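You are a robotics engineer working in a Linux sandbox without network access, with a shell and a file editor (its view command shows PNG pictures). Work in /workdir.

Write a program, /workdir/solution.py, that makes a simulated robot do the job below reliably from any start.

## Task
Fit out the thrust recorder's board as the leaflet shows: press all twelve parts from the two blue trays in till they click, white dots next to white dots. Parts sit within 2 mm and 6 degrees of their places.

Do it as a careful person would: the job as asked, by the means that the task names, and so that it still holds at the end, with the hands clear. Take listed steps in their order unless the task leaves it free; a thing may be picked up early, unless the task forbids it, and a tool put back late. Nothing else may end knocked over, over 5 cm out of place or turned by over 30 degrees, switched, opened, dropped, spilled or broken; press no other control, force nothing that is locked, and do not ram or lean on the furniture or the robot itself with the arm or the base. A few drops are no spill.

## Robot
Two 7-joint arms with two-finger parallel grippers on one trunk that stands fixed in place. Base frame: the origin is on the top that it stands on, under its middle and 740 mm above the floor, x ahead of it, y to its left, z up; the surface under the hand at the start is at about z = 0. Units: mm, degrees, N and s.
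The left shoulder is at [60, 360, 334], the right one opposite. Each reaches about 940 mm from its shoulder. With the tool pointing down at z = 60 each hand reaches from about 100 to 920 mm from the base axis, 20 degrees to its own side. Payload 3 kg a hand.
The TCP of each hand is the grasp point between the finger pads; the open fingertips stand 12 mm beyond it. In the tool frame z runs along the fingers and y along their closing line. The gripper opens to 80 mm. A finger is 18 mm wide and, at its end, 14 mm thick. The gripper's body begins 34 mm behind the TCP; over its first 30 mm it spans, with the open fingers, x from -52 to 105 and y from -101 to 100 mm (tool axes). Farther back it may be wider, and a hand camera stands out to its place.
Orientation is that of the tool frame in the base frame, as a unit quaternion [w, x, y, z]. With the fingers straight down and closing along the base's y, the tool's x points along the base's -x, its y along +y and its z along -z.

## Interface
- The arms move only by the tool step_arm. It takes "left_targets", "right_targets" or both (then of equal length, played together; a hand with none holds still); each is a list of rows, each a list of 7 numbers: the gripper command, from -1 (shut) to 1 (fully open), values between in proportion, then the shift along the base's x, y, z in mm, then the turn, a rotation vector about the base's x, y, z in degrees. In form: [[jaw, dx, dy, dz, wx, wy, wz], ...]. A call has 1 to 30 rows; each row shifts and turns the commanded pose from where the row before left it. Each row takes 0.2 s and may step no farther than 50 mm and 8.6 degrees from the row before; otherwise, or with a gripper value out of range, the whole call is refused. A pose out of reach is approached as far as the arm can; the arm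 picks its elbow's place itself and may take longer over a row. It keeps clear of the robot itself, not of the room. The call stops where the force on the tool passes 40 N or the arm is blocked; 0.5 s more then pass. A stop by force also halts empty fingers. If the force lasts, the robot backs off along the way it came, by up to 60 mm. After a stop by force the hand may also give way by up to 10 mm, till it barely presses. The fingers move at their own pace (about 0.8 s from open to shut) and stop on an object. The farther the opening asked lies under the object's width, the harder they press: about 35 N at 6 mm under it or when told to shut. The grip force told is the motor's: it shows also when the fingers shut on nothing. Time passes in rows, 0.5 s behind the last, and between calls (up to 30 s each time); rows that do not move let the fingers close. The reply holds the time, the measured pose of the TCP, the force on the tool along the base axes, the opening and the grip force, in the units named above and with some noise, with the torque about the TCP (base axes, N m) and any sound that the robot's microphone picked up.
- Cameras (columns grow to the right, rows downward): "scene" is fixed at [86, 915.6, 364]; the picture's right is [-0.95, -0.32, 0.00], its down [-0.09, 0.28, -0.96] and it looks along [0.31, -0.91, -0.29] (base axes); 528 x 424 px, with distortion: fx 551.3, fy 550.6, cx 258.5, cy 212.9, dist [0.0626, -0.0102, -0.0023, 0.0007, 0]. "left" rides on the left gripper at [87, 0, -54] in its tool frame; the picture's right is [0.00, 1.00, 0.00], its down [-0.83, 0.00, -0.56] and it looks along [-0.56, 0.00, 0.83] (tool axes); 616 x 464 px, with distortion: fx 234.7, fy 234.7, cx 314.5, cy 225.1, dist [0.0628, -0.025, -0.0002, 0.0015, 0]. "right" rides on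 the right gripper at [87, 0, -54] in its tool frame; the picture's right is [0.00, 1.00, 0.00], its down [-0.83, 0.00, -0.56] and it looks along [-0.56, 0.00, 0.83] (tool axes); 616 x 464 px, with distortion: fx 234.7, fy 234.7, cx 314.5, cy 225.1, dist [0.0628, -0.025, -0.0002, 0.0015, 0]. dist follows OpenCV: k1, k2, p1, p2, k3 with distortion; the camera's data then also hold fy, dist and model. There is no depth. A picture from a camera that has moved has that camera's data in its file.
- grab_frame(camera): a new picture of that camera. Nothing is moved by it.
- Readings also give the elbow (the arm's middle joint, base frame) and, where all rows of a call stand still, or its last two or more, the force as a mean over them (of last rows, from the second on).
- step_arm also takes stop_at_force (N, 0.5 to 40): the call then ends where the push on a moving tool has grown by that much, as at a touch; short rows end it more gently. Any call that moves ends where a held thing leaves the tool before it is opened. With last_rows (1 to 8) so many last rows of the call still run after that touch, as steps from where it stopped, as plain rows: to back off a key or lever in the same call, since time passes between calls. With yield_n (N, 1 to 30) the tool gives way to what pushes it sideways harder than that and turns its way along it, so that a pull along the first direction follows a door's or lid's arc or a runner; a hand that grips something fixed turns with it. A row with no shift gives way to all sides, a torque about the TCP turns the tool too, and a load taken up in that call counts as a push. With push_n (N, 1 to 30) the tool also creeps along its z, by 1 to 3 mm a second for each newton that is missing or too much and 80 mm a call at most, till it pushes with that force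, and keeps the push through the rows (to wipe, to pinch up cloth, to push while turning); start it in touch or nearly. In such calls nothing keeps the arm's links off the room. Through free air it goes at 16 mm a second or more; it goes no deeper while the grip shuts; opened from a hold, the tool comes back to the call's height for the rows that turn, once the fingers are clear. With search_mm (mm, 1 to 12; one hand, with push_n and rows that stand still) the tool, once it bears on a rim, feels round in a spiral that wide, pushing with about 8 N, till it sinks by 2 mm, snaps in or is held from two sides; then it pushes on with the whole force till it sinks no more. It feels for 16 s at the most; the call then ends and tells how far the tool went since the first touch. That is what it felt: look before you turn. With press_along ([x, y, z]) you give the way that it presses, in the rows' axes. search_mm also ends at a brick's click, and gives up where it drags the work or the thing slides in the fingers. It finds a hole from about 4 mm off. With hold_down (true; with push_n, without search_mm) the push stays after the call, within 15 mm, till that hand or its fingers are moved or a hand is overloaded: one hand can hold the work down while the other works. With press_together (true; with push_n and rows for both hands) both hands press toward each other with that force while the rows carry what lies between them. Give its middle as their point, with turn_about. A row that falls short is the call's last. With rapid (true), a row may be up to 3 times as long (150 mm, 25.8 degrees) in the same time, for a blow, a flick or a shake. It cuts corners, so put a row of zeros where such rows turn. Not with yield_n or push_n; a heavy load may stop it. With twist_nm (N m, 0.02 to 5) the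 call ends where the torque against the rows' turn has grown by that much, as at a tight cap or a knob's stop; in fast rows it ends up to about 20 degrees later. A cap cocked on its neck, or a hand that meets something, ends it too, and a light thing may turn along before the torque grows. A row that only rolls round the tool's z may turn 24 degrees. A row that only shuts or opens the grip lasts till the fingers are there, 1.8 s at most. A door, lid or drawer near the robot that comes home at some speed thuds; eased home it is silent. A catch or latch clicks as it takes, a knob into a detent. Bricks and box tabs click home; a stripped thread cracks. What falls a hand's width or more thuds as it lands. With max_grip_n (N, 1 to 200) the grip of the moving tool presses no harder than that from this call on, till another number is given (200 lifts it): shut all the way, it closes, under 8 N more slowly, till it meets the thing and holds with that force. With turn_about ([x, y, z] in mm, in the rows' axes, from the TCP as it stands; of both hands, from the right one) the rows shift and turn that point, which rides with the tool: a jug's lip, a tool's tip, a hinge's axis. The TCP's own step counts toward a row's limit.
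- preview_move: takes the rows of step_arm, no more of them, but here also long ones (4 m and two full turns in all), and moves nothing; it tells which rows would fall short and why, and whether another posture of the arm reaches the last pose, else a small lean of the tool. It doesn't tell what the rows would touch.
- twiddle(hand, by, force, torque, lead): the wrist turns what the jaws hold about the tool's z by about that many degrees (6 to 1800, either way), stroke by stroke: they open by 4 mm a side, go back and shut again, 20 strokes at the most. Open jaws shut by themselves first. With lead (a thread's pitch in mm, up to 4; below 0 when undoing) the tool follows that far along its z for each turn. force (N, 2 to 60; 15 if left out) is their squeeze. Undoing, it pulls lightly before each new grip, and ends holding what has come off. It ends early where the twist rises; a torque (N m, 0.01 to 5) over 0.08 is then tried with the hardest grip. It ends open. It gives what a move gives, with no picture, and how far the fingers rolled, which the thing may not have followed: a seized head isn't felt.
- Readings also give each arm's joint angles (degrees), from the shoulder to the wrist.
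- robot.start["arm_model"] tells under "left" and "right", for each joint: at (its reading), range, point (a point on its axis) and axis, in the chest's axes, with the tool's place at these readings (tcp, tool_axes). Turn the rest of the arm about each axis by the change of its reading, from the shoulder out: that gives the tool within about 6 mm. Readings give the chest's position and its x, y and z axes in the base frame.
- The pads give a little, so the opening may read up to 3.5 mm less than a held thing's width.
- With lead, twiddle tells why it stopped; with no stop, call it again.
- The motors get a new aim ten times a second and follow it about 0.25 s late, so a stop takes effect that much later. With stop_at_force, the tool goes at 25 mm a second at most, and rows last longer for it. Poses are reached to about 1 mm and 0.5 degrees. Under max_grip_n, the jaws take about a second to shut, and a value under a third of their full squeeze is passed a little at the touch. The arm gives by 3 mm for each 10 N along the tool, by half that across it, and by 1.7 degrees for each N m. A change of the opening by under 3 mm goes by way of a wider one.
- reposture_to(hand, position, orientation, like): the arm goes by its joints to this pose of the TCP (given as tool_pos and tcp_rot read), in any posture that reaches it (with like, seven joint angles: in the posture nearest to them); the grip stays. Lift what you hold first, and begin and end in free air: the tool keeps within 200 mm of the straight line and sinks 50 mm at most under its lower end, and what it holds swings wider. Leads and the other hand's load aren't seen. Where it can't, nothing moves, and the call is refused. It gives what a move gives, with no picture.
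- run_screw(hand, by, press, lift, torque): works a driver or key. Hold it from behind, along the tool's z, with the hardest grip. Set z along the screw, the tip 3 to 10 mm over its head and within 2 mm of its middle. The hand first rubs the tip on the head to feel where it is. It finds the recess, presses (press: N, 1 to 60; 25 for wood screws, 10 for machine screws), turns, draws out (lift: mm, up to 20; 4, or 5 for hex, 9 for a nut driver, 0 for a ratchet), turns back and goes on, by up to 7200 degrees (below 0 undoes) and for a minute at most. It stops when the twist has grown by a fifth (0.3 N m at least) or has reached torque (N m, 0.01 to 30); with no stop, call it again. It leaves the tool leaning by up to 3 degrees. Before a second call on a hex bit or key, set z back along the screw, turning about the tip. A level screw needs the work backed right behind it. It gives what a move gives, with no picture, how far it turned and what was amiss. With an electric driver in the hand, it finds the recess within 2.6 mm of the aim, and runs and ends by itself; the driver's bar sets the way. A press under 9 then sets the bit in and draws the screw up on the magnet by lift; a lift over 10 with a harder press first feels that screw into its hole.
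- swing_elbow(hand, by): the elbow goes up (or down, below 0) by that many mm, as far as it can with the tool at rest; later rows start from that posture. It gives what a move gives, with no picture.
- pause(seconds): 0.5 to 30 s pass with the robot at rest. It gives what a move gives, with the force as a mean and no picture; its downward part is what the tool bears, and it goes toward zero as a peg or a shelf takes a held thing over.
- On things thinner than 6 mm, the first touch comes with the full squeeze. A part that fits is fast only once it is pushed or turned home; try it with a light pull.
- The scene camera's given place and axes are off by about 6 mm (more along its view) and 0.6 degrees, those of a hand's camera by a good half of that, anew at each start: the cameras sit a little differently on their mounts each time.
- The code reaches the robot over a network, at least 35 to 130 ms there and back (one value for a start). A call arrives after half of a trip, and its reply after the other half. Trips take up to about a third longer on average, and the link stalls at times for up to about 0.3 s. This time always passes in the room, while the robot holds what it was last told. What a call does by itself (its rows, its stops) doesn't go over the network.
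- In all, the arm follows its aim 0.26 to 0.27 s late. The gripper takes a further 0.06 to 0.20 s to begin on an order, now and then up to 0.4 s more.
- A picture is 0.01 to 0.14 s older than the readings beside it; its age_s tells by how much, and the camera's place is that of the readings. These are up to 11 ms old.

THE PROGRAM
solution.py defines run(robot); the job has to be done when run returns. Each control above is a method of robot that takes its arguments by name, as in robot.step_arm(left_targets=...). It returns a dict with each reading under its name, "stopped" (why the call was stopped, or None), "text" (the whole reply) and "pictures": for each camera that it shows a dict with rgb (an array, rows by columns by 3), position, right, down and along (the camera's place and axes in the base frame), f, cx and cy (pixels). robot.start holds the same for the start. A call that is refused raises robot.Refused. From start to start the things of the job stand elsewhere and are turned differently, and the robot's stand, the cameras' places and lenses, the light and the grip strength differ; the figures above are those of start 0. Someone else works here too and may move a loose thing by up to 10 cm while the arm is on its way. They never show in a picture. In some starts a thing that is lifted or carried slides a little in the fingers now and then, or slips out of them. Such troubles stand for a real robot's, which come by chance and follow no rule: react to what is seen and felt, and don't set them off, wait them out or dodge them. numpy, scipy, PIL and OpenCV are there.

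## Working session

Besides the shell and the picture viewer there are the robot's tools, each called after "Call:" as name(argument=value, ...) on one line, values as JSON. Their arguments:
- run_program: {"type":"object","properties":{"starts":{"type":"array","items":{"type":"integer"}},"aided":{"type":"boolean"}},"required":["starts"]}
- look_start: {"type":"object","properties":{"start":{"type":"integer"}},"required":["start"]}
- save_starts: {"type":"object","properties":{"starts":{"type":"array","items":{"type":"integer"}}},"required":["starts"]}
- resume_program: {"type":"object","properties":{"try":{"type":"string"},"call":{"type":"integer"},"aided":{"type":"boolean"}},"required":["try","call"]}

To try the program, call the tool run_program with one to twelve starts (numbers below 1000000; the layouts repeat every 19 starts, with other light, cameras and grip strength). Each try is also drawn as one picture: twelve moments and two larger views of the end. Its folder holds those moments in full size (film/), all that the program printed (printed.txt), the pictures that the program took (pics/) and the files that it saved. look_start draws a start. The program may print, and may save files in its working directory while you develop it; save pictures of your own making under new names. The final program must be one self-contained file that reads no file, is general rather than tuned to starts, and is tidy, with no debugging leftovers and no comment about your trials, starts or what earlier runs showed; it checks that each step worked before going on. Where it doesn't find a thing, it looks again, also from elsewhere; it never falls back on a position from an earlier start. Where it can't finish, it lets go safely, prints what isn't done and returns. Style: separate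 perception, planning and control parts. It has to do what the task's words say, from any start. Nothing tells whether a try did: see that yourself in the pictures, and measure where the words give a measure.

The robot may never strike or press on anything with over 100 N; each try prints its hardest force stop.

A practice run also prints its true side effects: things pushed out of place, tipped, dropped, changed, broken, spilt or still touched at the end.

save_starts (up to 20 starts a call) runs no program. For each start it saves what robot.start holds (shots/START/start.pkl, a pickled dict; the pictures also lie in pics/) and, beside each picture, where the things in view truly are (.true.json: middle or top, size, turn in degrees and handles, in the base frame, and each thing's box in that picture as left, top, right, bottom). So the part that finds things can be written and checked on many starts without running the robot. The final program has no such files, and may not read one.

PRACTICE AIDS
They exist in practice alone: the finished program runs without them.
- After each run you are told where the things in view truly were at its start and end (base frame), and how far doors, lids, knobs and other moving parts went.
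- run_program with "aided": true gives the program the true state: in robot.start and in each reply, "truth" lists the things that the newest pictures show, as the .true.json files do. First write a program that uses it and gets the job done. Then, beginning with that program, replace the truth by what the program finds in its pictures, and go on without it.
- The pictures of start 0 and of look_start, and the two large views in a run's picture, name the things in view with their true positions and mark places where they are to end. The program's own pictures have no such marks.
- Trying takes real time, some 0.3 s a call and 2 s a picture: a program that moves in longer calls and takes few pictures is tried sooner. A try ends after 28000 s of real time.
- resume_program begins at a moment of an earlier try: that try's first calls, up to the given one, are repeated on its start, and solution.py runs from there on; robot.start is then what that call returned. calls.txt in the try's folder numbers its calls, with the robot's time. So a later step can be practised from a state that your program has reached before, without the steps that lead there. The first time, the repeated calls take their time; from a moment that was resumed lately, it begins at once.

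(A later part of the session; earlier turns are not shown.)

```bash
cd /workdir; cat src/a_head.py src/c_things.py src/r_arm.py
```

```text
"""Fits out the thrust recorder's board: finds the twelve parts, turns them pins-down and presses them in.

The file has four parts: knowledge of the things, perception, planning and control. Units are mm, degrees and N.
"""
import collections
import copy
import functools
import itertools

import cv2
import numpy as np
from scipy.optimize import least_squares
from scipy.spatial.transform import Rotation

# ======================================================================================================================
# Geometry
# ======================================================================================================================

X, Y, Z = np.eye(3)


def first(pair):
    return pair[0]


def rot(vector):
    """Rotation matrix of a rotation vector in degrees."""
    return cv2.Rodrigues(np.radians(np.asarray(vector, float)))[0]


def rotvec(matrix):
    """Rotation vector, in degrees, of a rotation matrix."""
    return Rotation.from_matrix(matrix).as_rotvec(degrees=True)


def norm(vector):
    return float(np.linalg.norm(vector))


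def unit(vector):
    return np.asarray(vector, float) / max(norm(vector), 1e-9)


def angle_between(a, b):
    return float(np.degrees(np.arccos(np.clip(unit(a) @ unit(b), -1, 1))))


def heading(vector):
    """Direction of a vector as seen from above."""
    return float(np.degrees(np.arctan2(vector[1], vector[0])))


def wrap(angle):
    return (angle + 180) % 360 - 180


def skew(v):
    return np.array([[0, -v[2], v[1]], [v[2], 0, -v[0]], [-v[1], v[0], 0.]])


def least_turn(a, b):
    """The smallest rotation that takes direction a to direction b."""
    return rot(unit(np.cross(a, b)) * angle_between(a, b))


class Pose:
    """A rigid placement. `a @ b` chains two of them, `a(points)` maps points."""

    def __init__(self, p=(0, 0, 0), R=np.eye(3)):
        self.p, self.R = np.array(p, float), np.array(R, float)

    def __matmul__(self, other):
        return Pose(self(other.p), self.R @ other.R)

    def __call__(self, points):
        return np.asarray(points, float) @ self.R.T + self.p

    def inv(self):
        return Pose(-self.p @ self.R, self.R.T)

    def shifted(self, shift):
        return Pose(self.p + shift, self.R)

    def nudged(self, twist):
        """Shifted by twist[:3] and turned about its own origin by twist[3:], both in the outer axes."""
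        return Pose(self.p + twist[:3], rot(twist[3:]) @ self.R)

    def twist_to(self, other):
        return np.r_[other.p - self.p, rotvec(other.R @ self.R.T)]

    def at_height(self, z):
        return Pose([self.p[0], self.p[1], z], self.R)


# A part's frame: z up from the tips of its pins, x along its length, and its white dot toward -x, -y.
# The board's frame: z up from the table, x and y to the right and up as in the leaflet's picture from above.

PIN_LENGTH = 5.
DECK_Z, SOCKET_Z, SHAFT_Z = 18., 24.5, 36.
BOARD_SIZE = np.array([216., 146.])
TRAY_SIZE, TRAY_FLOOR_Z, TRAY_RIM_Z, TRAY_RIM_WIDTH = 220., 4., 14., 4.
FINGER_REACH, FINGER_WIDTH, FINGER_THICKNESS, FULL_OPENING = 12., 18., 14., 80.


class Kind:
    """A kind of part. `body` is the box that the fingers hold, `key` the turn after which it fits again."""

    def __init__(self, name, colour, solids, body, key=360, is_round=False, seat_z=SOCKET_Z - PIN_LENGTH):
        self.name, self.colour, self.shape = name, colour, Shape(solids)
        length, width, z0, z1 = body
        self.body = np.array([[-length / 2, -width / 2, z0], [length / 2, width / 2, z1]])
        self.key, self.is_round, self.seat_z = key, is_round, seat_z
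        self.height = self.shape.bounds[1, 2]
        self.height_in_the_middle = max(solid.high[2] for solid in solids if solid.low[0] < 8 and solid.high[0] > -8)
        self.radius = norm(np.ptp(self.shape.bounds, axis=0)) / 2
        self.is_flat = z1 - z0 < 3

    def spins(self):
        """The turns about its own axis after which the part looks and fits the same."""
        return [rot(Z * turn) for turn in range(0, 360, self.key)]

    def turn_between(self, one, two):
        return min(norm(rotvec(one.R @ spin @ two.R.T)) for spin in self.spins())


def pins(count, pitch, rows):
    return [block('pin', (k - (count - 1) / 2) * pitch, y, .7, .7, 0, PIN_LENGTH, plain=True)
            for k in range(count) for y in rows]


def dotted(solid, x, y):
    return solid.mark('dot', circle(x, y, solid.high[2], 1.75), Z)


def module(name, colour, length, width, pin_count, fittings):
    rows = (2.5 - width / 2, width / 2 - 2.5)
    solids = pins(pin_count, 2.54, rows)
    solids += [block('black', 0, y, length - 5, 2.5, PIN_LENGTH, 7.5, plain=True) for y in rows]
    solids += [dotted(block(colour, 0, 0, length - .1, width - .1, 7.5, 9.1), 2.4 - length / 2, 2.3 - width / 2)]
    solids += [block(material, x, 0, a, b, 9.1, 9.1 + rise) for material, x, a, b, rise in fittings]
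    return Kind(name, colour, solids, (length, width, 7.5, 9.1))


def plug_body():
    body = dotted(block('green', 0, 0, 20.8, 11.6, 5, 19.8), -8.1, -3.6)
    for x in (np.arange(4) - 1.5) * 5.1:
        body.mark('green', circle(x, 1.4, 19.8, 1.9), Z)
        body.mark('hole', rectangle([x, -5.8, 10.9], 1.55 * X, 2.15 * Z), -Y)
    return body


AMPLIFIER = module('amplifier', 'green', 30, 20, 9, [('black', 0, 10, 5.1, 1.6), ('tan', 10, 3.1, 6, 1.5)])
CURRENT = module('current module', 'red', 26, 18, 8, [('black', 2, 10.4, 8.2, 3.5), ('metal', 10, 3, 8, 1.8)])
CLOCK = module('clock module', 'purple', 24, 22, 7, [('metal', 2, 13.1, 11.9, 3.4)])
DISPLAY = module('display', 'teal', 42, 26, 14, [('glass', 1.6, 33.5, 15.7, 2.3)])
PROCESSOR = module('processor', 'blue', 44, 19, 15,
                   [('metal', -17.8, 8, 7.6, 3.8), ('black', 2.9, 7, 7, 1.2), ('white', 12.9, 4, 5, 2)])
RELAY = Kind('relay', 'orange', pins(3, 6.2, (-5.4, 5.4)) + [dotted(block('orange', 0, 0, 18.8, 15.4, 5.5, 20.4), -6.4, -4.9)],
             (19, 15.5, 5.5, 20.5))
BUZZER = Kind('buzzer', 'black', pins(2, 6.2, (0,)) + [dotted(drum('black', 0, 0, 6.8, 5.3, 14.9), -3.25, -3.25).mark(
    'metal', circle(0, 0, 14.9, 1.2), Z)],
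              (14, 14, 5, 15), is_round=True)
PLUG = Kind('terminal plug', 'green', pins(4, 5.1, (0,)) + [plug_body()], (21, 12, 5, 20))
FUSE = Kind('fuse', 'yellow', [block('metal', x, 0, 4.7, .8, 0, 5.5, plain=True) for x in (-4.7, 4.7)]
            + [block('yellow', 0, 0, 18.3, 3.6, 5.5, 15.3), block('yellow', 0, 0, 19, 5, 15.3, 17.2)],
            (19, 5, 5.5, 17.2), key=180)
KNOB = Kind('knob', 'metal', [drum('ribs', 0, 0, 8.5, 0, 12.6), drum('cap', 0, 0, 8.1, 12.6, 14.6)],
            (17, 17, 0, 14.6), key=15, is_round=True, seat_z=26.)
KINDS = (AMPLIFIER, CURRENT, FUSE, CLOCK, PROCESSOR, RELAY, BUZZER, DISPLAY, PLUG, KNOB)


class Socket:
    """A place on the board: `shape` is what stands there, `seat` the pose of the part once it is home."""

    def __init__(self, label, kind, x, y, material=None, length=0., rows=(0,), dot=None):
        self.label, self.kind, self.seat = label, kind, Pose([x, y, kind.seat_z])
        if material is None:
            solids = [block('metal', x, y, 12, 12, DECK_Z, SOCKET_Z), drum('metal', x, y, 3, SOCKET_Z, 34.5, 12)]
        else:
            solids = [block(material, x, y + row, length, 4.85, DECK_Z, SOCKET_Z).mark(
                'gold', rectangle([x, y + row, SOCKET_Z], (length / 2 - 2.4) * X, Y), Z) for row in rows]
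        if dot:
            solids.append(Solid('white', [(circle(x - dot[0], y - dot[1], DECK_Z, 1.75), Z, 'mark')]))
        self.shape = Shape(solids)
        self.fitted = Shape([solid for solid in solids if solid.high[2] <= SOCKET_Z]
                            + [solid.shifted(self.seat.p) for solid in kind.shape.solids if solid.high[2] > 5.6])


def double_socket(label, kind, x, y):
    length, width = np.ceil(2 * kind.body[1, :2])
    return Socket(label, kind, x, y, 'black', length - 1.6, (2.5 - width / 2, width / 2 - 2.5),
                  (length / 2 + 3, width / 2 + 1))


SOCKETS = (  # in the order of the leaflet's steps
    double_socket('THRUST', AMPLIFIER, -68, 44),
    double_socket('TORQUE', AMPLIFIER, -22, 44),
    Socket('FUSE', FUSE, 70, 44, 'white', 19),
    double_socket('CURRENT', CURRENT, 24, 44),
    double_socket('CLOCK', CLOCK, -14, 0),
    double_socket('CPU', PROCESSOR, -66, 0),
    double_socket('RELAY', RELAY, 30, 0),
    Socket('BUZZER', BUZZER, -6, -44, 'black', 11.4, dot=(8, 7)),
    double_socket('DISPLAY', DISPLAY, -60, -44),
    Socket('MOTOR', PLUG, 74, 0, 'green', 20.4, dot=(13.5, 7)),
    Socket('POWER', PLUG, 74, -44, 'green', 20.4, dot=(13.5, 7)),
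    Socket('MENU', KNOB, 33, -44),
)
DECK = Shape([block('deck', 0, 0, 208, 138, 16.4, DECK_Z)])
BOARD_BASE = Shape([block('metal', 0, 0, *BOARD_SIZE, 0, DECK_Z)])
TRAY = Shape([block('tray', 0, 0, TRAY_SIZE, TRAY_SIZE, 0, TRAY_FLOOR_Z)]
             + [block('tray', *(axis * sign * (TRAY_SIZE - TRAY_RIM_WIDTH) / 2),
                      *(TRAY_SIZE - axis * (TRAY_SIZE - TRAY_RIM_WIDTH)), TRAY_FLOOR_Z, TRAY_RIM_Z)
                for axis in np.eye(2) for sign in (1, -1)])
TRAY_STANDS = (Shape([block('tray', 60 * sign, 42 * sign, 24, 9, TRAY_FLOOR_Z, 11.5) for sign in (1, -1)]),
               Shape([block('tray', 60 * sign, -42 * sign, 9, 24, TRAY_FLOOR_Z, 11.5) for sign in (1, -1)]))
LEAFLET_WIDTH, LEAFLET_DEPTH, LEAFLET_LEAN = 420., 193., Pose(R=rot(Y * 31))
LEAFLET = Shape([block('white', 90, 0, 180, LEAFLET_WIDTH, 0, 310)])


def finger_solids(opening):
    """The two fingers in the tool's frame: tip, middle and root."""
    pieces = ((0, FINGER_THICKNESS, FINGER_WIDTH, -9, FINGER_REACH), (6, 21, 20, -22, -9), (8, 28, 22, -36, -22))
    return [block('hand', 0, side * (opening / 2 + (inner + outer) / 2), width, outer - inner, z0, z1)
            for side in (-1, 1) for inner, outer, width, z0, z1 in pieces]


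HAND_SOLIDS = [block('hand', 0, 0, 42, 204, -108, -34), block('hand', -36, 0, 32, 36, -84, -43),
               block('hand', 97, 0, 36, 34, -82, -46), block('hand', 52, 0, 60, 12, -102, -70)]
WRIST_SOLIDS = [block('hand', 0, 0, 100, 100, -270, -108)]


class Paint:
    """How a material looks: its usual colour, how much shading changes it, and how much white glare it may add."""

    def __init__(self, colour, shading=.25, glare=.05, tint=.07):
        self.colour = np.array(colour, np.float32)
        spread = shading ** 2 * np.outer(colour, colour) + glare ** 2 + np.diag((tint * self.colour) ** 2 + .015 ** 2)
        self.root = np.linalg.cholesky(np.linalg.inv(spread)).astype(np.float32)

    def likelihood(self, image):
        return np.exp(-.5 * (((image - self.colour) @ self.root) ** 2).sum(-1)) * np.prod(np.diag(self.root)) / 15.75


PAINTS = {
    'white': Paint((.9, .88, .85), .2, .02, .05), 'dot': Paint((.9, .88, .85), .25, .02, .05),
    'metal': Paint((.74, .71, .7), .1, .24, .04),
    'cap': Paint((.71, .68, .64), .05, .22, .03), 'ribs': Paint((.33, .28, .23), .3, .05, .2),
    'black': Paint((.22, .21, .2), .05, .08, .07), 'glass': Paint((.16, .16, .17), .05, .12, .03),
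    'pin': Paint((.5, .42, .28), .35, .07, .15), 'hole': Paint((.18, .27, .18), .4, .04, .12),
    'gold': Paint((.36, .33, .24), .33, .07, .2), 'tan': Paint((.64, .53, .35), .19, .04, .04),
    'green': Paint((.29, .54, .33), .2, .08, .05), 'red': Paint((.62, .27, .25), .2, .15, .03),
    'blue': Paint((.26, .34, .59), .17, .08, .03), 'purple': Paint((.39, .29, .49), .15, .09, .05),
    'teal': Paint((.27, .5, .49), .23, .13, .03), 'orange': Paint((.84, .44, .24), .24, .1, .03),
    'yellow': Paint((.86, .72, .23), .25, .13, .03), 'deck': Paint((.47, .32, .22), .2, .06, .04),
    'tray': Paint((.52, .64, .73), .2, .07, .02), 'wood': Paint((.62, .47, .31), .2, .05, .02),
}


# ======================================================================================================================
# Control: one arm
# ======================================================================================================================

class Setback(Exception):
    """A step did not work out; the message tells how."""


class Load:
    """A part in a hand: the hold that was taken, the part's pose in the tool's frame and the width that the jaws read."""

    def __init__(self, kind, hold, grip, width):
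        self.kind, self.hold, self.grip, self.width = kind, hold, grip, width


Pressing = collections.namedtuple('Pressing', 'clicked contact height')  # heights over the goal: first and last touch


def rows_along(start, way, jaw, pace=45., turn=8.):
    """Rows of step_arm that lead through the poses."""
    rows = []
    for pose in way:
        twist = start.twist_to(pose)
        count = int(np.ceil(max(norm(twist[:3]) / pace, norm(twist[3:]) / turn, 1)))
        rows += [[jaw, *map(float, twist / count)]] * count
        start = pose
    return rows


class Arm:
    """One arm with its hand and its camera. Every move is laid out from where the hand is measured to be."""

    EMPTY_WIDTH = 1.5

    def __init__(self, robot, name, readings):
        self.robot, self.name, self.readings = robot, name, readings
        self.opening, self.load = FULL_OPENING, None
        self.mount, self.table_z, self.clicks = Pose(), 0., 0
        self.eye = self.pose.inv() @ View(robot.start['pictures'][name]).told

    def reading(self, what):
        return self.readings[f'{self.name}_{what}']

    @property
    def pose(self):
        return Pose(self.reading('tool_pos'), Rotation.from_quat(np.roll(self.reading('tcp_rot'), -1)).as_matrix())

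    @property
    def width(self):
        return float(self.reading('gripper_width'))

    @property
    def force(self):
        return np.array(self.reading('ft_force'), float)

    @property
    def jaw(self):
        return float(np.clip(2 * self.opening / FULL_OPENING - 1, -1, 1))

    @property
    def body(self):
        """The boxes of the hand and of what it holds, in the tool's frame."""
        boxes = hand_boxes(round(self.width))
        return boxes + Boxes.between(*self.load.kind.shape.bounds).at(self.load.grip) if self.load else boxes

    def still(self, count):
        return [[self.jaw, 0, 0, 0, 0, 0, 0]] * count

    def play(self, rows, **options):
        """Runs the rows; gives the reason if they were stopped."""
        for begin in range(0, len(rows), 30):
            self.readings.update(self.robot.step_arm(**{f'{self.name}_targets': rows[begin:begin + 30]}, **options))
            self.clicks += any(line.startswith('heard') and 'snap' in line for line in self.readings['text'].splitlines())
            self.check_load()
            if self.readings['stopped']:
                return self.readings['stopped']
        return None

    def check_load(self):
        load = self.load
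        if load and self.width < self.EMPTY_WIDTH:
            self.load = None
            raise Setback(f'the {load.kind.name} slipped out of the {self.name} hand')
        if load and abs(self.width - load.width) > 3:
            load.width = self.width
            raise Setback(f'the {load.kind.name} has turned in the {self.name} hand')

    def step(self, shift, rest=2):
        """Shifts the aim of the hand, whether or not the hand can follow it."""
        return self.play([[self.jaw, *map(float, shift), 0, 0, 0]] + self.still(rest))

    def follow(self, way, pace=45., rest=1):
        """Moves through free air. What the arm had given under a load is made up in a second move."""
        stopped = self.play(rows_along(self.pose, way, self.jaw, pace) + self.still(rest))
        if not stopped and 3 < norm(way[-1].p - self.pose.p) < 15:
            stopped = self.play(rows_along(self.pose, way[-1:], self.jaw, pace) + self.still(rest))
        miss = self.pose.twist_to(way[-1])
        if stopped or norm(miss[:3]) > 5 or norm(miss[3:]) > 4:
            raise Setback(f'the {self.name} hand did not get where it was sent ({stopped or "out of reach"})')

    def settle(self, pose, back, within=.5):
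        """Comes exactly to a pose. The joints stick a little, so each correction comes in anew from `back`."""
        self.follow([pose.shifted(back), pose], 15.)
        for _ in range(4):
            miss = self.pose.twist_to(pose)
            if norm(np.cross(miss[:3], unit(back))) < within and norm(miss[:3]) < 1.2 and norm(miss[3:]) < .6:
                break
            self.follow([pose.shifted(back), pose.shifted(back), pose.shifted(back / 2), pose])

    def feel(self, shift, force):
        """Moves slowly by the shift, or till it meets that force; tells whether it met it."""
        return bool(self.play(rows_along(self.pose, [self.pose.shifted(shift)], self.jaw, 3.), stop_at_force=force))

    def ease_in(self, pose, direction, distance, force):
        """Lines up short of a pose and feels its way there along a direction. Gives how far short it was stopped."""
        self.settle(pose.shifted(-distance * direction), -5 * direction)
        for _ in range(2):
            left = (pose.p - self.pose.p) @ direction
            if left > .5 and self.feel(left * direction, force):
                self.step(-.4 * direction)
                break
        return (pose.p - self.pose.p) @ direction

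    def set_opening(self, opening):
        if opening != self.opening:
            self.opening = opening
            self.play(self.still(2))

    def grip(self, kind, pose, hold):
        """Shuts the fingers on a part. They centre it and square it up, but leave it where it is along their pads."""
        self.set_opening(0)
        self.play(self.still(2))
        if not max(hold.width - 3.5, self.EMPTY_WIDTH) < self.width < hold.width + 1.5:
            self.set_opening(max(hold.opening, self.width + 4))
            raise Setback(f'the {self.name} hand did not get a proper hold of the {kind.name}')
        grip = hold.tool.inv()
        off = (self.pose.inv() @ pose).p - grip.p
        self.load = Load(kind, hold, grip.shifted(off * [1, 0, 1]), self.width)

    def release(self, wider=0):
        hold, self.load = self.load.hold, None
        self.set_opening(max(hold.opening, self.width + 4) + wider)

    def leave(self):
        self.follow(approach(self.pose), 14., 2)

    def press(self, goal, entry, step, limit):
        """Pushes down in small steps till something clicks or resists, and eases off.

        `goal` is the tool's pose with the part home, `entry` how far above that the part meets its socket.
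        """
        self.settle(goal.shifted((entry + 3) * Z), 4 * Z, .35)
        aim, clicks, contact = self.pose.p[2], self.clicks, -np.inf
        while self.clicks == clicks and aim > goal.p[2] - 14:
            stopped, aim = self.step(-step * Z), aim - step
            height, force = self.pose.p[2] - goal.p[2], self.force[2]
            contact = max(contact, height) if force > 2.5 else -np.inf
            if stopped or force > (min(limit, 11) if height > entry else limit):
                break
        if self.clicks > clicks and limit > 10:
            self.step(-step * Z)
            aim -= step
        height = self.pose.p[2] - goal.p[2]
        self.step(.8 * max(self.pose.p[2] - aim, 0) * Z)
        return Pressing(self.clicks > clicks, contact, height)

    def preview(self, way):
        """Asks the robot about these poses: whether the arm gets through them, and whether any way leads to the last."""
        way = way[::-1][::int(np.ceil(len(way) / 30))][::-1]
        rows = rows_along(self.pose, way, self.jaw, 1e4, 1e4)
        try:
            text = self.robot.preview_move(**{f'{self.name}_targets': rows})['text']
        except self.robot.Refused:
            return False, True
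        return 'every row' in text, 'no clear posture' not in text

    def reaches(self, poses):
        """Asks whether the arm gets to these poses one after the other, rising between them."""
        marks = [self.pose]
        for pose in poses:
            marks += marks_between(marks[-1], pose, 160)[1:]
        return self.preview(through(self.name, marks, pace=400., turn=60.))[0]

    def look(self):
        """A new view from the hand's camera, with the hand itself masked out."""
        view = View(self.robot.grab_frame(camera=self.name)['pictures'][self.name], self.mount)
        view.hand, view.tool = self.name, view.told @ self.eye.inv()
        return view.without(Shape(finger_solids(self.width) + HAND_SOLIDS[:1]), view.tool)


# ======================================================================================================================
# Control: two arms in one room
# ======================================================================================================================

class Hands:
    """Moves the hands about the scene. While one works, the other waits high up at its side."""

    def __init__(self, robot, scene):
        readings = dict(robot.start)
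        self.arms = {hand: Arm(robot, hand, readings) for hand in SHOULDERS}
        self.scene, self.active = scene, 'left'

    def try_travel(self, arm, goal, room=0.):
        """Takes a hand to a pose that leaves it so much room, if there is a way; tells whether it did."""
        other = self.arms[other_hand(arm.name)]
        obstacles = self.scene.obstacles() + other.body.at(other.pose)
        if arm.body.at(goal).gap(obstacles) > room:
            for way in routes(arm.name, arm.pose, goal, arm.body, obstacles):
                is_open, has_hope = arm.preview(way)
                if is_open:
                    arm.follow(way, 30. if arm.load else 45., 2)
                if is_open or not has_hope:
                    return is_open
        return False

    def travel(self, arm, goal):
        if not self.try_travel(arm, goal):
            raise Setback(f'there is no way for the {arm.name} hand to {goal.p.round()}')

    def park(self, arm):
        goal = parking_pose(arm.name, self.scene.board)
        if norm(goal.p - arm.pose.p) > 40 and not self.try_travel(arm, goal):
            self.unwind(arm, goal)

    def unwind(self, arm, goal):
        """Brings an arm whose joints are in the way back to the posture that it started in."""
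        arm.follow([arm.pose.at_height(max(arm.pose.p[2], 330))])
        arm.readings.update(arm.robot.reposture_to(
            hand=arm.name, position=goal.p.tolist(), orientation=np.roll(Rotation.from_matrix(goal.R).as_quat(), 1).tolist(),
            like=list(arm.robot.start[f'{arm.name}_joint angles'])))

    def park_both(self):
        for arm in sorted(self.arms.values(), key=lambda arm: side_of(arm.name) * arm.pose.p[1]):
            self.park(arm)

    def rise(self):
        """Takes both hands straight up from where they start, and aside."""
        for arm in self.arms.values():
            arm.follow([arm.pose.at_height(max(arm.pose.p[2], 400))])
        self.park_both()

    def engage(self, hand):
        """Makes room for a hand; gives its arm."""
        self.park(self.arms[other_hand(hand)])
        self.active = hand
        if self.scene.board:
            self.scene.board = self.scene.board.at_height(self.arms[hand].table_z)
        return self.arms[hand]
```

```bash
cd /workdir; cat src/s_scout.py src/t_job.py
```

```text
# ======================================================================================================================
# Control: looking about
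# ======================================================================================================================

class Scout:
    """Takes the cameras to where they are needed and keeps the scene up to date."""

    SURE_LIKENESS, LEAST_LIKENESS = .32, .24

    def __init__(self, hands, scene):
        self.hands, self.scene = hands, scene

    def view_from(self, hand, poses):
        """A view from the first of the poses that the hand can get to, in a list; an empty one if it gets to none."""
        arm = self.hands.engage(hand)
        return [arm.look()] if any(self.hands.try_travel(arm, pose, 4.) for pose in poses) else []

    def views_from_above(self, ys):
        return [view for y in ys for view in self.view_from('left' if y > 0 else 'right', overhead_poses(y))]

    def plain(self, view):
        return in_plain_light(view, view.outline(BOARD_BASE, self.scene.board))

    def look_at(self, place, misfit, hands):
        """A close view of a place, from the direction with the least misfit that one of the hands can manage; or None."""
        tools = {hand: self.hands.arms[hand].pose for hand in hands}
        liked = min(hands, key=lambda hand: easiest_strain(hand, place) + .5 * (hand != self.hands.active))
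        for hand, pose in itertools.islice(close_poses(self.scene, tools, place, misfit, liked), 16):
            for view in self.view_from(hand, [pose]):
                return self.plain(view)
        return None

    def spot_board(self, views):
        """Searches views from above for the board; tells whether one shows it clearly."""
        likeness, board = max((search_board(view, self.scene.seated) for view in views), key=first, default=(0, None))
        if likeness > self.LEAST_LIKENESS:
            self.scene.board = board
        return likeness > self.SURE_LIKENESS + .04

    def get_bearings(self):
        """Finds the board and the leaflet, and by the board each camera's true place on its hand."""
        views = []
        for ys in ((80, -80), (-200, 200), (0, 320)):
            views += self.views_from_above(ys)
            if self.spot_board(views):
                break
        if self.scene.board is None:
            raise Setback('the board is nowhere to be seen')
        self.scene.note_leaflet(Overview(views, self.scene.board), 15.)
        for hand in (self.hands.active, other_hand(self.hands.active)):
            self.calibrate(hand)

    def calibrate(self, hand):
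        arm = self.hands.arms[hand]
        for _ in range(3):
            views = [view for poses in calibration_poses(hand, self.scene.board) for view in self.view_from(hand, poses)]
            table_z = self.feel_table_height(arm)
            if len(views) >= 3 and abs(table_z) < 3:
                mount, board, misfit = calibrate(views, self.scene.board.at_height(table_z))
                if misfit < 2:
                    arm.mount, arm.table_z, self.scene.board = mount, board.p[2], board
                    return
            self.spot_board(self.view_from(hand, overhead_poses(self.scene.board.p[1])))
        raise Setback(f'the views of the {hand} camera do not agree')

    def feel_table_height(self, arm):
        """The table's height as this arm has it, by a light touch on the empty socket in the middle of the board."""
        socket = min(SOCKETS, key=lambda socket: norm(socket.seat.p))
        arm.set_opening(0)
        for tool in pushing_tools(self.scene, socket, arm.name, SOCKET_Z):
            if self.hands.try_travel(arm, approach(tool)[1]):
                arm.follow(approach(tool)[:1], 15.)
                arm.feel(-22 * Z, 3.)
                arm.play(arm.still(2))
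                height = arm.pose.p[2] - FINGER_REACH - SOCKET_Z
                arm.leave()
                return height
        return 0.

    def survey(self):
        """Looks the whole table over."""
        middle, side = self.scene.board.p[1], side_of(self.hands.active)
        ys = [middle + side * offset for offset in (70, 240, 410, -70, -240, -410)]
        views = self.views_from_above(sorted(ys, key=lambda y: side * y <= 0))
        near = sorted(views, key=lambda view: abs(view.camera.p[1] - middle))[:2]
        if not (self.follow_board(near[0]) or self.spot_board(near)):
            self.spot_board(views)
        self.scene.note_all(Overview(views, self.scene.board))

    def follow_board(self, view, least=SURE_LIKENESS):
        """Refines the board's pose by a view; tells whether the view shows it about where it was."""
        likeness, board = track_board(view, self.scene.board, self.scene.seated)
        if likeness > least:
            table_z = self.hands.arms[view.hand].table_z
            self.scene.board = fit_board(view, board.at_height(table_z), self.scene.seated)[0]
        return likeness > least

    def find(self, kind):
        """A loose part of a kind, looked at closely. If none is where the survey had one, the table is surveyed anew."""
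        for is_fresh in (False, True):
            if is_fresh:
                self.survey()
            for part in sorted(self.scene.parts, key=lambda part: (part.pose is None, not part.is_likely)):
                if kind in part.kinds and part in self.scene.parts and not part.views:
                    self.examine(part)
                if part.views and part.kind is kind and part in self.scene.parts:
                    return part
        raise Setback(f'no {kind.name} is to be seen')

    def examine(self, part):
        """Finds what a part is and how it lies, and the same for its neighbours. If nothing is there, it is struck off."""
        scene, hands, place = self.scene, list(SHOULDERS), part.place
        taken, views, finding = [], [], None
        while len(taken) < (4 if finding else 2) and len(views) < (2 if finding and finding.margin > .03 else 3):
            view = self.look_at(place, new_angle_on(place, finding, taken), hands)
            if view is None:
                break
            taken, hands = taken + [view], [view.hand]
            better = recognise(part.kinds, views + [view], place, scene.floor_at(place), scene.known(part), 7 if finding else 10)
            if better:
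                views, finding, place = views + [view], better, better.pose(better.kind.shape.middle)
        if len(views) < 2:
            scene.parts.remove(part)
            return
        scene.note_part(part, finding, views)
        for other in list(scene.parts):
            if other in scene.parts and other.pose is None and other.is_likely and norm(other.place - part.place) < 70:
                finding = recognise(other.kinds, views, other.place, scene.floor_at(other.place), scene.known())
                if finding:
                    scene.note_part(other, finding, [])

    def confirm(self, part, arm):
        """Makes sure, from just above a part, that it is still there; and finds its pose as this arm has it."""
        views = [view for view in part.views if view.hand == arm.name] + [self.plain(arm.look())]
        pose, strength = refit(part.kind, views, part.pose, self.scene.known(part), [2, 2, .3, .1, .1, 2])
        if strength < 1 or norm(pose.p - part.pose.p) > 5:
            part.forget()
            raise Setback(f'the {part.kind.name} is no longer where it was')
        part.identify(part.kind, pose, views)

    def check_grip(self, arm):
        """Finds how the held part sits in the hand now. Gives the view, without the part."""
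        view, load = arm.look(), arm.load
        load.grip = fit_grip(view.unmasked(), load.kind, load.grip)
        return view.without(load.kind.shape, view.tool @ load.grip)

    def shows_seated(self, view, socket, seat):
        pose = self.scene.board @ seat
        found, strength = refit(socket.kind, [view], pose, self.scene.known(), [2, 2, .3, .1, .1, 3])
        return strength > 0 and norm(found.p - pose.p) < 2.5 and socket.kind.turn_between(found, pose) < 8

    def check_seated(self, arm, socket, seat):
        """Makes sure that a part has stayed in its socket; in doubt, by further looks."""
        views, place = [self.plain(arm.look())], self.scene.board(seat.p)
        while not self.shows_seated(views[-1], socket, seat):
            view = self.look_at(place, new_angle_on(place, None, views), [arm.name]) if len(views) < 3 else None
            if view is None:
                raise Setback(f'the {socket.kind.name} is not seen in its socket')
            self.follow_board(view)
            views.append(view)


# ======================================================================================================================
# Control: the job
# ======================================================================================================================

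# For each kind: how high over its seat it meets the socket, the step to press by and the most force. Under the knob
# there is a push button, so it gets the lightest touch.
PRESSES = {kind: (SHAFT_Z - kind.seat_z, .8, 6.) if kind is KNOB else (PIN_LENGTH, 1.2, 19.) for kind in KINDS}


class Fitter:
    """Fits the parts in the leaflet's order."""

    ATTEMPTS = 9
    HOVER_Z = 46.
    AIM_OFFSETS = ((0, 0), (0, 0), (1.5, 0), (-1.5, 0), (0, 1.2), (0, -1.2), (3, 0), (-3, 0))

    def __init__(self, robot):
        self.robot, self.scene = robot, Scene()
        self.hands = Hands(robot, self.scene)
        self.scout = Scout(self.hands, self.scene)
        self.failed_tools = []

    def work(self):
        self.hands.rise()
        self.scout.get_bearings()
        self.scout.survey()
        for socket in SOCKETS:
            self.fit(socket)
        self.hands.park_both()

    def fit(self, socket):
        must_recover = False
        for _ in range(self.ATTEMPTS):
            try:
                if must_recover:
                    self.make_safe()
                    self.scout.survey()
                    must_recover = False
                self.advance(socket)
            except (Setback, self.robot.Refused) as setback:
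                print(f'{socket.label}: {setback}')
                must_recover = True
            if socket in self.scene.seated:
                return
        raise Setback(f'giving up on {socket.label}')

    def advance(self, socket):
        """Seats a part, or else brings it a step nearer to that."""
        part = self.scout.find(socket.kind)
        is_upright = upper_side(part.kind, part.pose)[2] > .7
        main = self.try_directly if is_upright else self.try_by_handover
        if not (main(part, socket) or self.try_moving(part) or self.try_dragging(part)):
            raise Setback(f'there is no way to take the {part.kind.name}')

    def is_untried(self, hand, tool):
        gaps = [tool.twist_to(other) for name, other in self.failed_tools if name == hand]
        return all(norm(gap[:3]) > 2.5 or norm(gap[3:]) > 10 for gap in gaps)

    def can_take(self, hand, tool, *later):
        return self.is_untried(hand, tool) and self.hands.engage(hand).reaches([tool, *later])

    def try_directly(self, part, socket):
        for hand, hold, end in direct_plans(self.scene, part, socket, self.hands.active):
            if self.can_take(hand, part.pose @ hold.tool, end):
                self.seat(self.pick(hand, part, hold), socket)
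                return True
        return False

    def try_by_handover(self, part, socket):
        for hand, giver, taker, meeting, ends in handover_plans(self.scene, part, socket):
            other = self.hands.arms[other_hand(hand)]
            if self.can_take(hand, part.pose @ giver.tool, meeting @ giver.tool) and other.reaches([meeting @ taker.tool] + ends):
                self.hand_over(self.pick(hand, part, giver), other, taker, meeting)
                if seat_choices(self.scene, socket, other.name, other.load.grip, taker.opening):
                    self.seat(other, socket)
                else:
                    self.put_down(other)
                return True
        return False

    def try_moving(self, part):
        for hand, hold in move_plans(self.scene, part):
            if self.can_take(hand, part.pose @ hold.tool):
                self.put_down(self.pick(hand, part, hold))
                return True
        return False

    def try_dragging(self, part):
        for hand, tool, shift in drag_plans(self.scene, part):
            if self.can_take(hand, tool):
                self.drag(hand, part, tool, shift)
                return True
        return False

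    def come_down_on(self, hand, part, tool, opening, force):
        """Takes a hand to a pose given in a part's frame. Gives the arm and how far above that pose it was stopped."""
        arm = self.hands.engage(hand)
        arm.set_opening(opening)
        self.failed_tools.append((hand, part.pose @ tool))
        self.hands.travel(arm, approach(part.pose @ tool)[1])
        self.scout.confirm(part, arm)
        return arm, arm.ease_in(part.pose @ tool, -Z, 12., force)

    def pick(self, hand, part, hold):
        arm, short = self.come_down_on(hand, part, hold.tool, hold.opening, 5.)
        if short > 2:
            raise Setback(f'the fingers met something above the {part.kind.name}')
        arm.grip(part.kind, part.pose, hold)
        self.scene.parts.remove(part)
        self.failed_tools.pop()
        arm.leave()
        return arm

    def drag(self, hand, part, tool, shift):
        arm, _ = self.come_down_on(hand, part, part.pose.inv() @ tool.shifted(-3 * Z), 0, 3.)
        arm.step(-2 * Z)
        before = arm.pose.p
        arm.feel(shift, 14.)
        part.forget(arm.pose.p - before)
        arm.leave()

    def hand_over(self, one, other, taker, meeting):
        """One hand holds its part up at the meeting pose, and the other takes it by the top."""
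        self.hands.travel(one, meeting @ one.load.grip.inv())
        self.scout.check_grip(one)
        kind, pose = one.load.kind, one.pose @ one.load.grip
        other.set_opening(taker.opening + 2)
        views = []
        for stations in HANDOVER_STATIONS:
            if not any(self.hands.try_travel(other, pose @ taker.tool @ Pose(station), 3.) for station in stations):
                raise Setback(f'the {other.name} hand cannot get at the {kind.name}')
            views.append(other.look().unmasked())
        pose, facing = fit_offered(kind, views[1:], pose)
        tool = pose @ taker.tool
        if other.ease_in(tool, tool.R[:, 2], 8., 3.) > 2.5:
            raise Setback(f'the {other.name} hand met something before the {kind.name}')
        other.grip(kind, pose, taker)
        other.load.grip = other.load.grip @ facing
        one.release(4)
        one.follow([one.pose @ Pose(-70 * Z)], 15.)
        other.play(other.still(1))
        self.hands.engage(other.name)

    def hover(self, arm, socket):
        """Brings the held part over its socket. Gives the seat, in the board's frame, that it is lined up with."""
        scene, load = self.scene, arm.load
        choices = seat_choices(scene, socket, arm.name, load.grip, load.hold.opening, arm.pose)
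        for _, seat in choices[:6]:
            if self.hands.try_travel(arm, (scene.board @ seat).at_height(self.HOVER_Z) @ load.grip.inv()):
                return seat
        raise Setback(f'the {load.kind.name} cannot be brought to its socket as it is held')

    def line_up(self, arm, socket):
        """Hovers till one view shows both the part and the board where they are taken to be. Gives the seat."""
        least = Scout.SURE_LIKENESS
        for _ in range(5):
            seat = self.hover(arm, socket)
            planned = self.scene.board @ seat @ arm.load.grip.inv()
            if not self.scout.follow_board(self.scout.check_grip(arm), least):
                self.scout.spot_board(self.scout.view_from(arm.name, overhead_poses(self.scene.board.p[1])))
                least = Scout.LEAST_LIKENESS
                continue
            change = planned.twist_to(self.scene.board @ seat @ arm.load.grip.inv())
            if norm(change[:3]) < 3 and norm(change[3:]) < 3:
                return seat
        raise Setback(f'the {socket.kind.name} could not be lined up with its socket')

    def seat(self, arm, socket):
        """Presses the held part home. If it stays on top, it is lined up anew and tried a little to one side."""
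        kind = socket.kind
        entry = PRESSES[kind][0]
        for along, across in self.AIM_OFFSETS:
            seat = self.line_up(arm, socket)
            goal = self.scene.board @ seat @ arm.load.grip.inv()
            pressing = arm.press(goal.shifted(rot(Z * yaw_of(goal)) @ [along, across, 0]), *PRESSES[kind])
            if pressing.clicked or (pressing.height < min(pressing.contact, entry) - 1.5 and pressing.contact > entry - 2.5):
                arm.release()
                arm.leave()
                if not pressing.clicked:
                    self.push_home(arm, socket)
                self.scout.check_seated(arm, socket, seat)
                self.scene.seated.append(socket)
                return
            if 1 < abs(pressing.contact - entry) < 3.5:
                arm.load.grip = arm.load.grip.shifted((entry - pressing.contact) * arm.pose.R[2])
            arm.follow([arm.pose.at_height(goal.p[2] + self.HOVER_Z - kind.seat_z)], 8.)
        raise Setback(f'the {kind.name} does not go in')

    def push_home(self, arm, socket):
        """Presses on a part whose pins are in but that has not clicked, with the shut fingertips."""
        kind, (entry, step, limit) = socket.kind, PRESSES[socket.kind]
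        arm.set_opening(0)
        for tool in pushing_tools(self.scene, socket, arm.name, kind.seat_z + kind.height_in_the_middle):
            if self.hands.try_travel(arm, approach(tool)[1]):
                pressing = arm.press(tool, entry, step, 1.4 * limit)
                arm.leave()
                if pressing.clicked or pressing.height < .8:
                    return
                break
        raise Setback(f'the {kind.name} sticks half way in')

    def put_down(self, arm):
        """Sets the held part down where there is room round it."""
        self.hands.engage(arm.name)
        load = arm.load
        for goal in resting_tools(self.scene, arm.name, arm.pose, load.kind, load.grip, load.hold):
            if arm.reaches([goal]) and self.hands.try_travel(arm, approach(goal)[1]):
                lying = goal @ load.grip
                self.scout.check_grip(arm)
                arm.follow(approach(lying @ load.grip.inv())[:1], 15.)
                arm.feel(-24 * Z, 3.)
                self.scene.parts.insert(0, Part((load.kind,), lying(load.kind.shape.middle)))
                arm.release(4)
                arm.leave()
                return
        raise Setback(f'there is no room to put the {load.kind.name} down')

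    def make_safe(self):
        """Draws the hands back from whatever they are at, puts down what they hold and parks them."""
        arms = sorted(self.hands.arms.values(), key=lambda arm: arm.load is not None)
        for arm, other in zip(arms, arms[::-1]):
            if arm.body.at(arm.pose).gap(other.body.at(other.pose), 40.) < 40:
                arm.follow([arm.pose @ Pose(-90 * Z)], 15.)
            elif arm.body.at(arm.pose).bottom() < self.HOVER_Z - 8:
                arm.leave()
        for arm in arms:
            if arm.load:
                self.put_down(arm)
        self.hands.park_both()

    def give_up(self):
        for _ in range(3):
            try:
                self.make_safe()
                return
            except (Setback, self.robot.Refused) as setback:
                print(f'while letting go: {setback}')


def run(robot):
    fitter = Fitter(robot)
    try:
        fitter.work()
    except (Setback, robot.Refused) as setback:
        print(setback)
        fitter.give_up()
    left = [socket.label for socket in SOCKETS if socket not in fitter.scene.seated]
    print(f'not done: {", ".join(left)}' if left else 'all twelve parts are in')
```

```bash
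cd /workdir; cat src/m_room.py src/n_sight.py
```

```text
# ======================================================================================================================
# Planning: what stands where
# ======================================================================================================================

class Boxes:
    """A set of boxes, each with its middle, its axes (as columns) and its half sizes."""

    def __init__(self, middles=(), axes=(), halves=()):
        self.middles, self.halves = np.reshape(middles, (-1, 3)), np.reshape(halves, (-1, 3))
        self.axes = np.reshape(axes, (-1, 3, 3))
        self.extents = np.einsum('nij,nj->ni', abs(self.axes), self.halves)

    @classmethod
    def between(cls, low, high, margin=0.):
        low, high = np.reshape(low, (-1, 3)), np.reshape(high, (-1, 3))
        return cls((low + high) / 2, [np.eye(3)] * len(low), (high - low) / 2 + margin)

    @classmethod
    def round(cls, shape, margin=0.):
        return cls.between(shape.low, shape.high, margin)

    @classmethod
    def column(cls, place, radius, z0, z1):
        return cls([[*place[:2], (z0 + z1) / 2]] * 3, [rot(Z * turn) for turn in (0, 60, 120)],
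                   [[radius, .58 * radius, (z1 - z0) / 2]] * 3)

    @classmethod
    def rod(cls, start, end):
        return cls((start + end) / 2, least_turn(Z, end - start), [2, 2, norm(end - start) / 2])

    def at(self, pose):
        return Boxes(pose(self.middles), pose.R @ self.axes, self.halves)

    def __add__(self, other):
        return Boxes(*(np.concatenate(pair) for pair in zip((self.middles, self.axes, self.halves),
                                                            (other.middles, other.axes, other.halves))))

    def bottom(self):
        return float((self.middles - self.extents)[:, 2].min())

    def gap(self, other, enough=10.):
        """A lower bound of the distance between the two sets, up to `enough`; below zero where they overlap."""
        apart = abs(self.middles[:, None] - other.middles) - self.extents[:, None] - other.extents
        i, j = np.nonzero(apart.max(2) < enough)
        if not len(i):
            return enough
        one, two = self.axes[i].transpose(0, 2, 1), other.axes[j].transpose(0, 2, 1)
        lines = np.concatenate([one, two, np.cross(one[:, :, None], two[:, None]).reshape(-1, 9, 3)], axis=1)
        lengths = np.linalg.norm(lines, axis=2)
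        gaps = (abs(lines @ (self.middles[i] - other.middles[j])[..., None])
                - abs(lines @ self.axes[i]) @ self.halves[i][..., None]
                - abs(lines @ other.axes[j]) @ other.halves[j][..., None])[..., 0]
        return min(enough, float(np.where(lengths > .05, gaps / np.maximum(lengths, .05), -np.inf).max(1).min()))


SHOULDERS = {'left': np.array([60., 360, 334]), 'right': np.array([60., -360, 334])}
ROBOT_BOXES = (Boxes.column(SHOULDERS['left'], 72, 0, 400) + Boxes.column(SHOULDERS['right'], 72, 0, 400)
               + Boxes.between([-100, -70, 0], [65, 70, 900]))
HAND_BOXES = Boxes.round(Shape(HAND_SOLIDS), 2.) + Boxes.round(Shape(WRIST_SOLIDS), 5.)
CLUTTER_HEIGHT = 80.


@functools.lru_cache(maxsize=None)
def hand_boxes(opening):
    return Boxes.round(Shape(finger_solids(opening))) + HAND_BOXES


def boxes_over(mask, chart, height, band=10):
    """Boxes of one height that cover a mask on a chart."""
    lows, highs = [], []
    for column in range(0, mask.shape[1], band):
        steps = np.flatnonzero(np.diff(np.r_[0, mask[:, column:column + band].any(1), 0]))
        for start, end in steps.reshape(-1, 2):
            used = column + np.flatnonzero(mask[start:end, column:column + band].any(0))
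            lows.append(chart.places([used[0], start]))
            highs.append(chart.places([used[-1], end], height))
    return Boxes.between(lows, highs, 5.)


def standing_bounds(shape):
    """The bounds of what stands up from the deck in a socket's shape."""
    tall = shape.high[:, 2] > DECK_Z
    return shape.low[tall].min(0), shape.high[tall].max(0)


class Part:
    """A loose part: at first only a place and the kinds that it may be, after a close look its kind and pose."""

    def __init__(self, kinds, place, is_likely=True):
        self.kinds, self.place, self.is_likely = kinds, place, is_likely
        self.pose, self.views = None, []

    @property
    def kind(self):
        return self.kinds[0]

    def identify(self, kind, pose, views):
        self.kinds, self.place, self.is_likely = (kind,), pose(kind.shape.middle), True
        self.pose, self.views = pose, views

    def forget(self, shift=0.):
        self.place, self.pose, self.views = self.place + shift * FLAT[:3], None, []

    def is_piece_of(self, other):
        """Whether this is only a spot on another part that has been looked at closely."""
        if other is self or other.pose is None or (self.pose and self.kind.radius >= other.kind.radius):
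            return False
        return Boxes.column(self.place, 1, self.place[2] - 3, self.place[2] + 3).gap(other.boxes()) < 0

    def boxes(self):
        if self.pose is None:
            return Boxes.column(self.place, max(kind.radius for kind in self.kinds) + 2, 0, 26)
        return Boxes.between(*self.kind.shape.bounds, .3).at(self.pose)


class Scene:
    """All that is known about the table."""

    def __init__(self):
        self.board, self.leaflet, self.seated = None, None, []
        self.trays, self.parts = [], []
        self.bulky, self.small = ROBOT_BOXES, Boxes()

    def note_leaflet(self, overview, margin):
        self.leaflet = overview.find_leaflet()
        self.bulky = (ROBOT_BOXES + Boxes.round(LEAFLET, margin).at(self.leaflet @ LEAFLET_LEAN)
                      + Boxes.between([LEAFLET_DEPTH + 15, -2000, 0], [600, 2000, 2000]).at(self.leaflet))

    def note_all(self, overview):
        """Takes in all that a new survey shows."""
        self.note_leaflet(overview, 4.)
        self.trays = overview.find_trays()
        self.small = Boxes()
        for tray in self.trays:
            stands, pose = overview.find_stands(tray)
            self.small += Boxes.between(TRAY.low[1:], TRAY.high[1:], .3).at(tray) + Boxes.round(stands, .3).at(pose)
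        leaflet = grow(overview.covered_by(LEAFLET, self.leaflet @ LEAFLET_LEAN, 10), 2)
        board = grow(overview.footprint(BOARD_BASE, self.board), 2)
        trays = [grow(overview.footprint(TRAY, tray), 5) for tray in self.trays]
        bulk, clutter = overview.find_clutter(np.any([leaflet, grow(board, 5)] + trays, axis=0))
        right, left = overview.find_table()
        self.bulky += (boxes_over(clutter, overview.chart, CLUTTER_HEIGHT)
                       + Boxes.between([[-500, left, 0], [-500, right - 500, 0]], [[900, left + 500, 2000], [900, right, 2000]]))
        weight = np.select([leaflet | bulk, grow(clutter, 5), board], [0, .2, .5], 1)
        found = sorted(overview.find_parts(weight, self.known(), self.seated), key=first, reverse=True)
        self.parts = [Part(kinds, place, is_likely) for strength, kinds, place, is_likely in found
                      if strength > (.08 if is_likely else .2)]

    def note_part(self, part, finding, views):
        """Takes in a close look at a part. If it seems to lie about on the floor, it most likely does."""
        kind, pose = finding.kind, finding.pose
        height = lowest(kind, pose) - self.floor_at(pose(kind.shape.middle))
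        part.identify(kind, pose.shifted(-.7 * height * Z * (height < 2.5)), views)
        self.parts = [one for one in self.parts if not any(one.is_piece_of(other) for other in self.parts)]

    def known(self, without=None):
        """The shapes and poses of the board and of the parts that have been looked at closely."""
        return ([(shape, self.board) for shape in [BOARD_BASE, DECK] + board_shapes(self.seated)]
                + [(part.kind.shape, part.pose) for part in self.parts if part.pose and part is not without])

    def obstacles(self, without=None):
        """All that a hand must keep clear of, but for one part or socket. The table and the trays' floors are left out."""
        boxes = self.bulky + self.small
        if self.board:
            bounds = np.array([BOARD_BASE.bounds] + [standing_bounds(shape) for socket, shape
                                                     in zip(SOCKETS, board_shapes(self.seated)) if socket is not without])
            boxes += Boxes.between(bounds[:, 0], bounds[:, 1]).at(self.board)
        return sum((part.boxes() for part in self.parts if part.is_likely and part is not without), boxes)

    def floor_at(self, place):
        """The height of what a part at this place would stand on."""
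        def is_over(shape, pose):
            return bool((abs(pose.inv()(place)[:2]) < shape.bounds[1, :2]).all())

        on_tray = any(is_over(TRAY, tray) for tray in self.trays)
        return self.board.p[2] + (DECK_Z if is_over(BOARD_BASE, self.board) else TRAY_FLOOR_Z if on_tray else 0)


# ======================================================================================================================
# Planning: ways for the hands
# ======================================================================================================================

DOWN = np.diag([-1., 1, -1])
WRIST_MIDDLE, WRIST_RANGE = {'left': -45., 'right': 45.}, 160.
NEAREST_REACH, FARTHEST_REACH = 252., 790.


def side_of(hand):
    return np.sign(SHOULDERS[hand][1])


def other_hand(hand):
    return 'left' if hand == 'right' else 'right'


def hand_turn(yaw, tilt=0., roll=0.):
    """The tool's axes: fingers down, tilted with the camera's side down, rolled with one finger down, and turned."""
    return rot(Z * yaw) @ rot(X * roll) @ rot(-Y * tilt) @ DOWN


def yaw_of(pose):
    return heading(pose.R[:, 1]) - 90


def bearing(hand, point):
    return heading(point - SHOULDERS[hand])


def wrist_turn(hand, pose):
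    """How far the wrist is turned from the middle of its range."""
    return wrap(yaw_of(pose) - bearing(hand, pose.p) - WRIST_MIDDLE[hand])


def radius_of(hand, pose):
    """How far the wrist stands out from the shoulder, as seen from above."""
    return norm((pose.p - 200 * pose.R[:, 2] - SHOULDERS[hand])[:2])


def strain(hand, pose):
    """How awkward a pose is for an arm: nothing in the middle of its reach, infinite beyond it."""
    radius, turn = radius_of(hand, pose), abs(wrist_turn(hand, pose))
    if not NEAREST_REACH < radius < FARTHEST_REACH or turn > WRIST_RANGE:
        return np.inf
    return (turn / 130) ** 4 + max(0, 310 - radius) / 30 + max(0, radius - 560) / 100


def easiest_strain(hand, place):
    return min(3., strain(hand, Pose(place, hand_turn(bearing(hand, place) + WRIST_MIDDLE[hand]))))


def sweep(hand, start, end, pace=20., turn=4.):
    """Poses from one to another, on a way that keeps off the shoulder and doesn't wind the wrist up."""
    shoulder = SHOULDERS[hand]
    turns = [wrist_turn(hand, pose) + WRIST_MIDDLE[hand] for pose in (start, end)]
    leans = [rotvec(rot(-Z * yaw_of(pose)) @ pose.R @ DOWN) for pose in (start, end)]
    least = min(norm((pose.p - shoulder)[:2]) for pose in (start, end))
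    swing = abs(turns[1] - turns[0] + wrap(bearing(hand, end.p) - bearing(hand, start.p))) + norm(leans[1] - leans[0])
    count = int(np.ceil(max(norm(end.p - start.p) / pace, swing / turn, 1)))
    poses = []
    for share in np.arange(1, count) / count:
        out = start.p + share * (end.p - start.p) - shoulder
        out[:2] *= max(1, min(least, 320) / norm(out[:2]))
        yaw = heading(out) + turns[0] + share * (turns[1] - turns[0])
        poses.append(Pose(shoulder + out, rot(Z * yaw) @ rot(leans[0] + share * (leans[1] - leans[0])) @ DOWN))
    return poses + [end]


def through(hand, marks, **steps):
    return [pose for a, b in zip(marks, marks[1:]) if norm(a.twist_to(b)) > .01 for pose in sweep(hand, a, b, **steps)] or marks[-1:]


def marks_between(start, end, height):
    """Up, over and down."""
    return [start, start.at_height(max(height, start.p[2])), end.at_height(max(height, end.p[2])), end]


def routes(hand, start, end, body, obstacles):
    """Ways between two poses on which the body keeps clear: straight, else up and over, else by the middle of the reach."""
    def clearance(pose):
        boxes = body.at(pose)
        return min(boxes.gap(obstacles), boxes.bottom() - 20)

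    needed = min(8., clearance(start) - .5, clearance(end) - .5)
    choices = [marks_between(start, end, height) for height in (0,) * (norm(end.p - start.p) < 120) + (100, 160, 240, 340)]
    ahead = np.mean([bearing(hand, pose.p) for pose in (start, end)])
    for height in (170, 330):
        middle = Pose(SHOULDERS[hand] * FLAT[:3] + rot(Z * ahead) @ [350, 0, height], hand_turn(ahead + WRIST_MIDDLE[hand]))
        marks = marks_between(start, end, 100)
        choices.append(marks[:2] + [middle] + marks[2:])
    tried = set()
    for marks in choices:
        heights = tuple(round(mark.p[2]) for mark in marks)
        if heights not in tried:
            tried.add(heights)
            way = through(hand, marks)
            if all(clearance(pose) > needed for pose in way):
                yield way[::-2][::-1]


# ======================================================================================================================
# Planning: where to look from
# ======================================================================================================================

EYE_PLACE, EYE_SLANT = np.array([87., 0, -54]), 34.
HANDOVER_STATIONS = (  # where a hand stops on its way to a part that is held out to it, in its own axes; with choices
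    ((0, 0, -110),), ((-45, 0, -70), (0, 0, -110)), ((0, 0, -22),))


def vantage(target, yaw, tilt, slant, distance, aside=0.):
    """The tool's pose from which its camera sees a target from that distance, and that far from straight above."""
    turn = hand_turn(yaw, tilt)
    return Pose(target - distance * hand_turn(yaw, slant) @ rot(X * aside)[:, 2] - turn @ EYE_PLACE, turn)


def overhead_poses(y, xs=(390, 350, 310)):
    """Poses for a look straight down from high above, the best first."""
    return [vantage(np.array([x, y, 0]), 0, -EYE_SLANT, 0, 340) for x in xs]


def parking_pose(hand, board):
    side = side_of(hand)
    return Pose([430, side * max(300, 340 + side * (board.p[1] if board else 0)), 470], DOWN)


def calibration_poses(hand, board):
    """For each of several quite different views of the board, the poses that would do, the best first."""
    ahead = bearing(hand, board.p) / 3
    wishes = ((0, -32, 0, 50), (0, 8, 0, -50), (-75, -15, 0, 0), (-35, -30, -40, -40), (35, 0, -20, 40), (75, -15, 0, 0))
    return [[vantage(board.p + [x, y, DECK_Z], ahead + yaw * share, tilt, tilt + EYE_SLANT - 4, distance)
             for distance, share in ((155, 1), (185, 1), (185, .6), (230, .6))] for yaw, tilt, x, y in wishes]


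def new_angle_on(place, finding, views):
    """A measure of misfit for the direction of a look: first from above, then unlike the others and at the part's top."""
    top = finding.pose.R[:, 2] if finding else Z

    def misfit(direction):
        if not views:
            return angle_between(direction, Z)
        nearest = min(angle_between(direction, view.camera.p - place) for view in views)
        return 1.5 * max(0, 38 - nearest) + (abs(top[2]) < .7) * max(0, angle_between(direction, top) - 55)

    return misfit


def close_poses(scene, tools, target, misfit, liked):
    """Hands and poses for a close look at a place, the best first.

    `tools` has each hand's present pose, `misfit` tells by how many degrees a direction to look from is off the wish.
    """
    choices = []
    for yaw, tilt, dip, aside, distance in itertools.product(range(-180, 180, 30), (12, 0, -20, -35, -50), (4, -12, -30),
                                                             (0, 25, -25), (130, 170, 220)):
        pose = vantage(target, yaw, tilt, tilt + EYE_SLANT + dip, distance, aside)
        direction = pose(EYE_PLACE) - target
        if angle_between(direction, Z) < 52:
            cost = misfit(direction) / 7 + (distance - 130) / 25 + (abs(dip) + abs(aside)) / 30 + abs(tilt + 10) / 40
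            for hand, tool in tools.items():
                swing = abs(wrist_turn(hand, pose) - wrist_turn(hand, tool))
                choices.append((cost + strain(hand, pose) + swing / 120 + 3 * (hand != liked), hand, pose))
    obstacles, seen = scene.obstacles(), collections.Counter()
    for cost, hand, pose in sorted(choices, key=first):
        body, eye, turn = hand_boxes(FULL_OPENING).at(pose), pose(EYE_PLACE), (hand, *pose.R.round(2).flat)
        if (np.isfinite(cost) and seen[turn] < 2 and body.bottom() > 30 and body.gap(obstacles) > 6
                and Boxes.rod(eye, target + 20 * unit(eye - target)).gap(scene.bulky) > 0):
            seen[turn] += 1
            yield hand, pose
```

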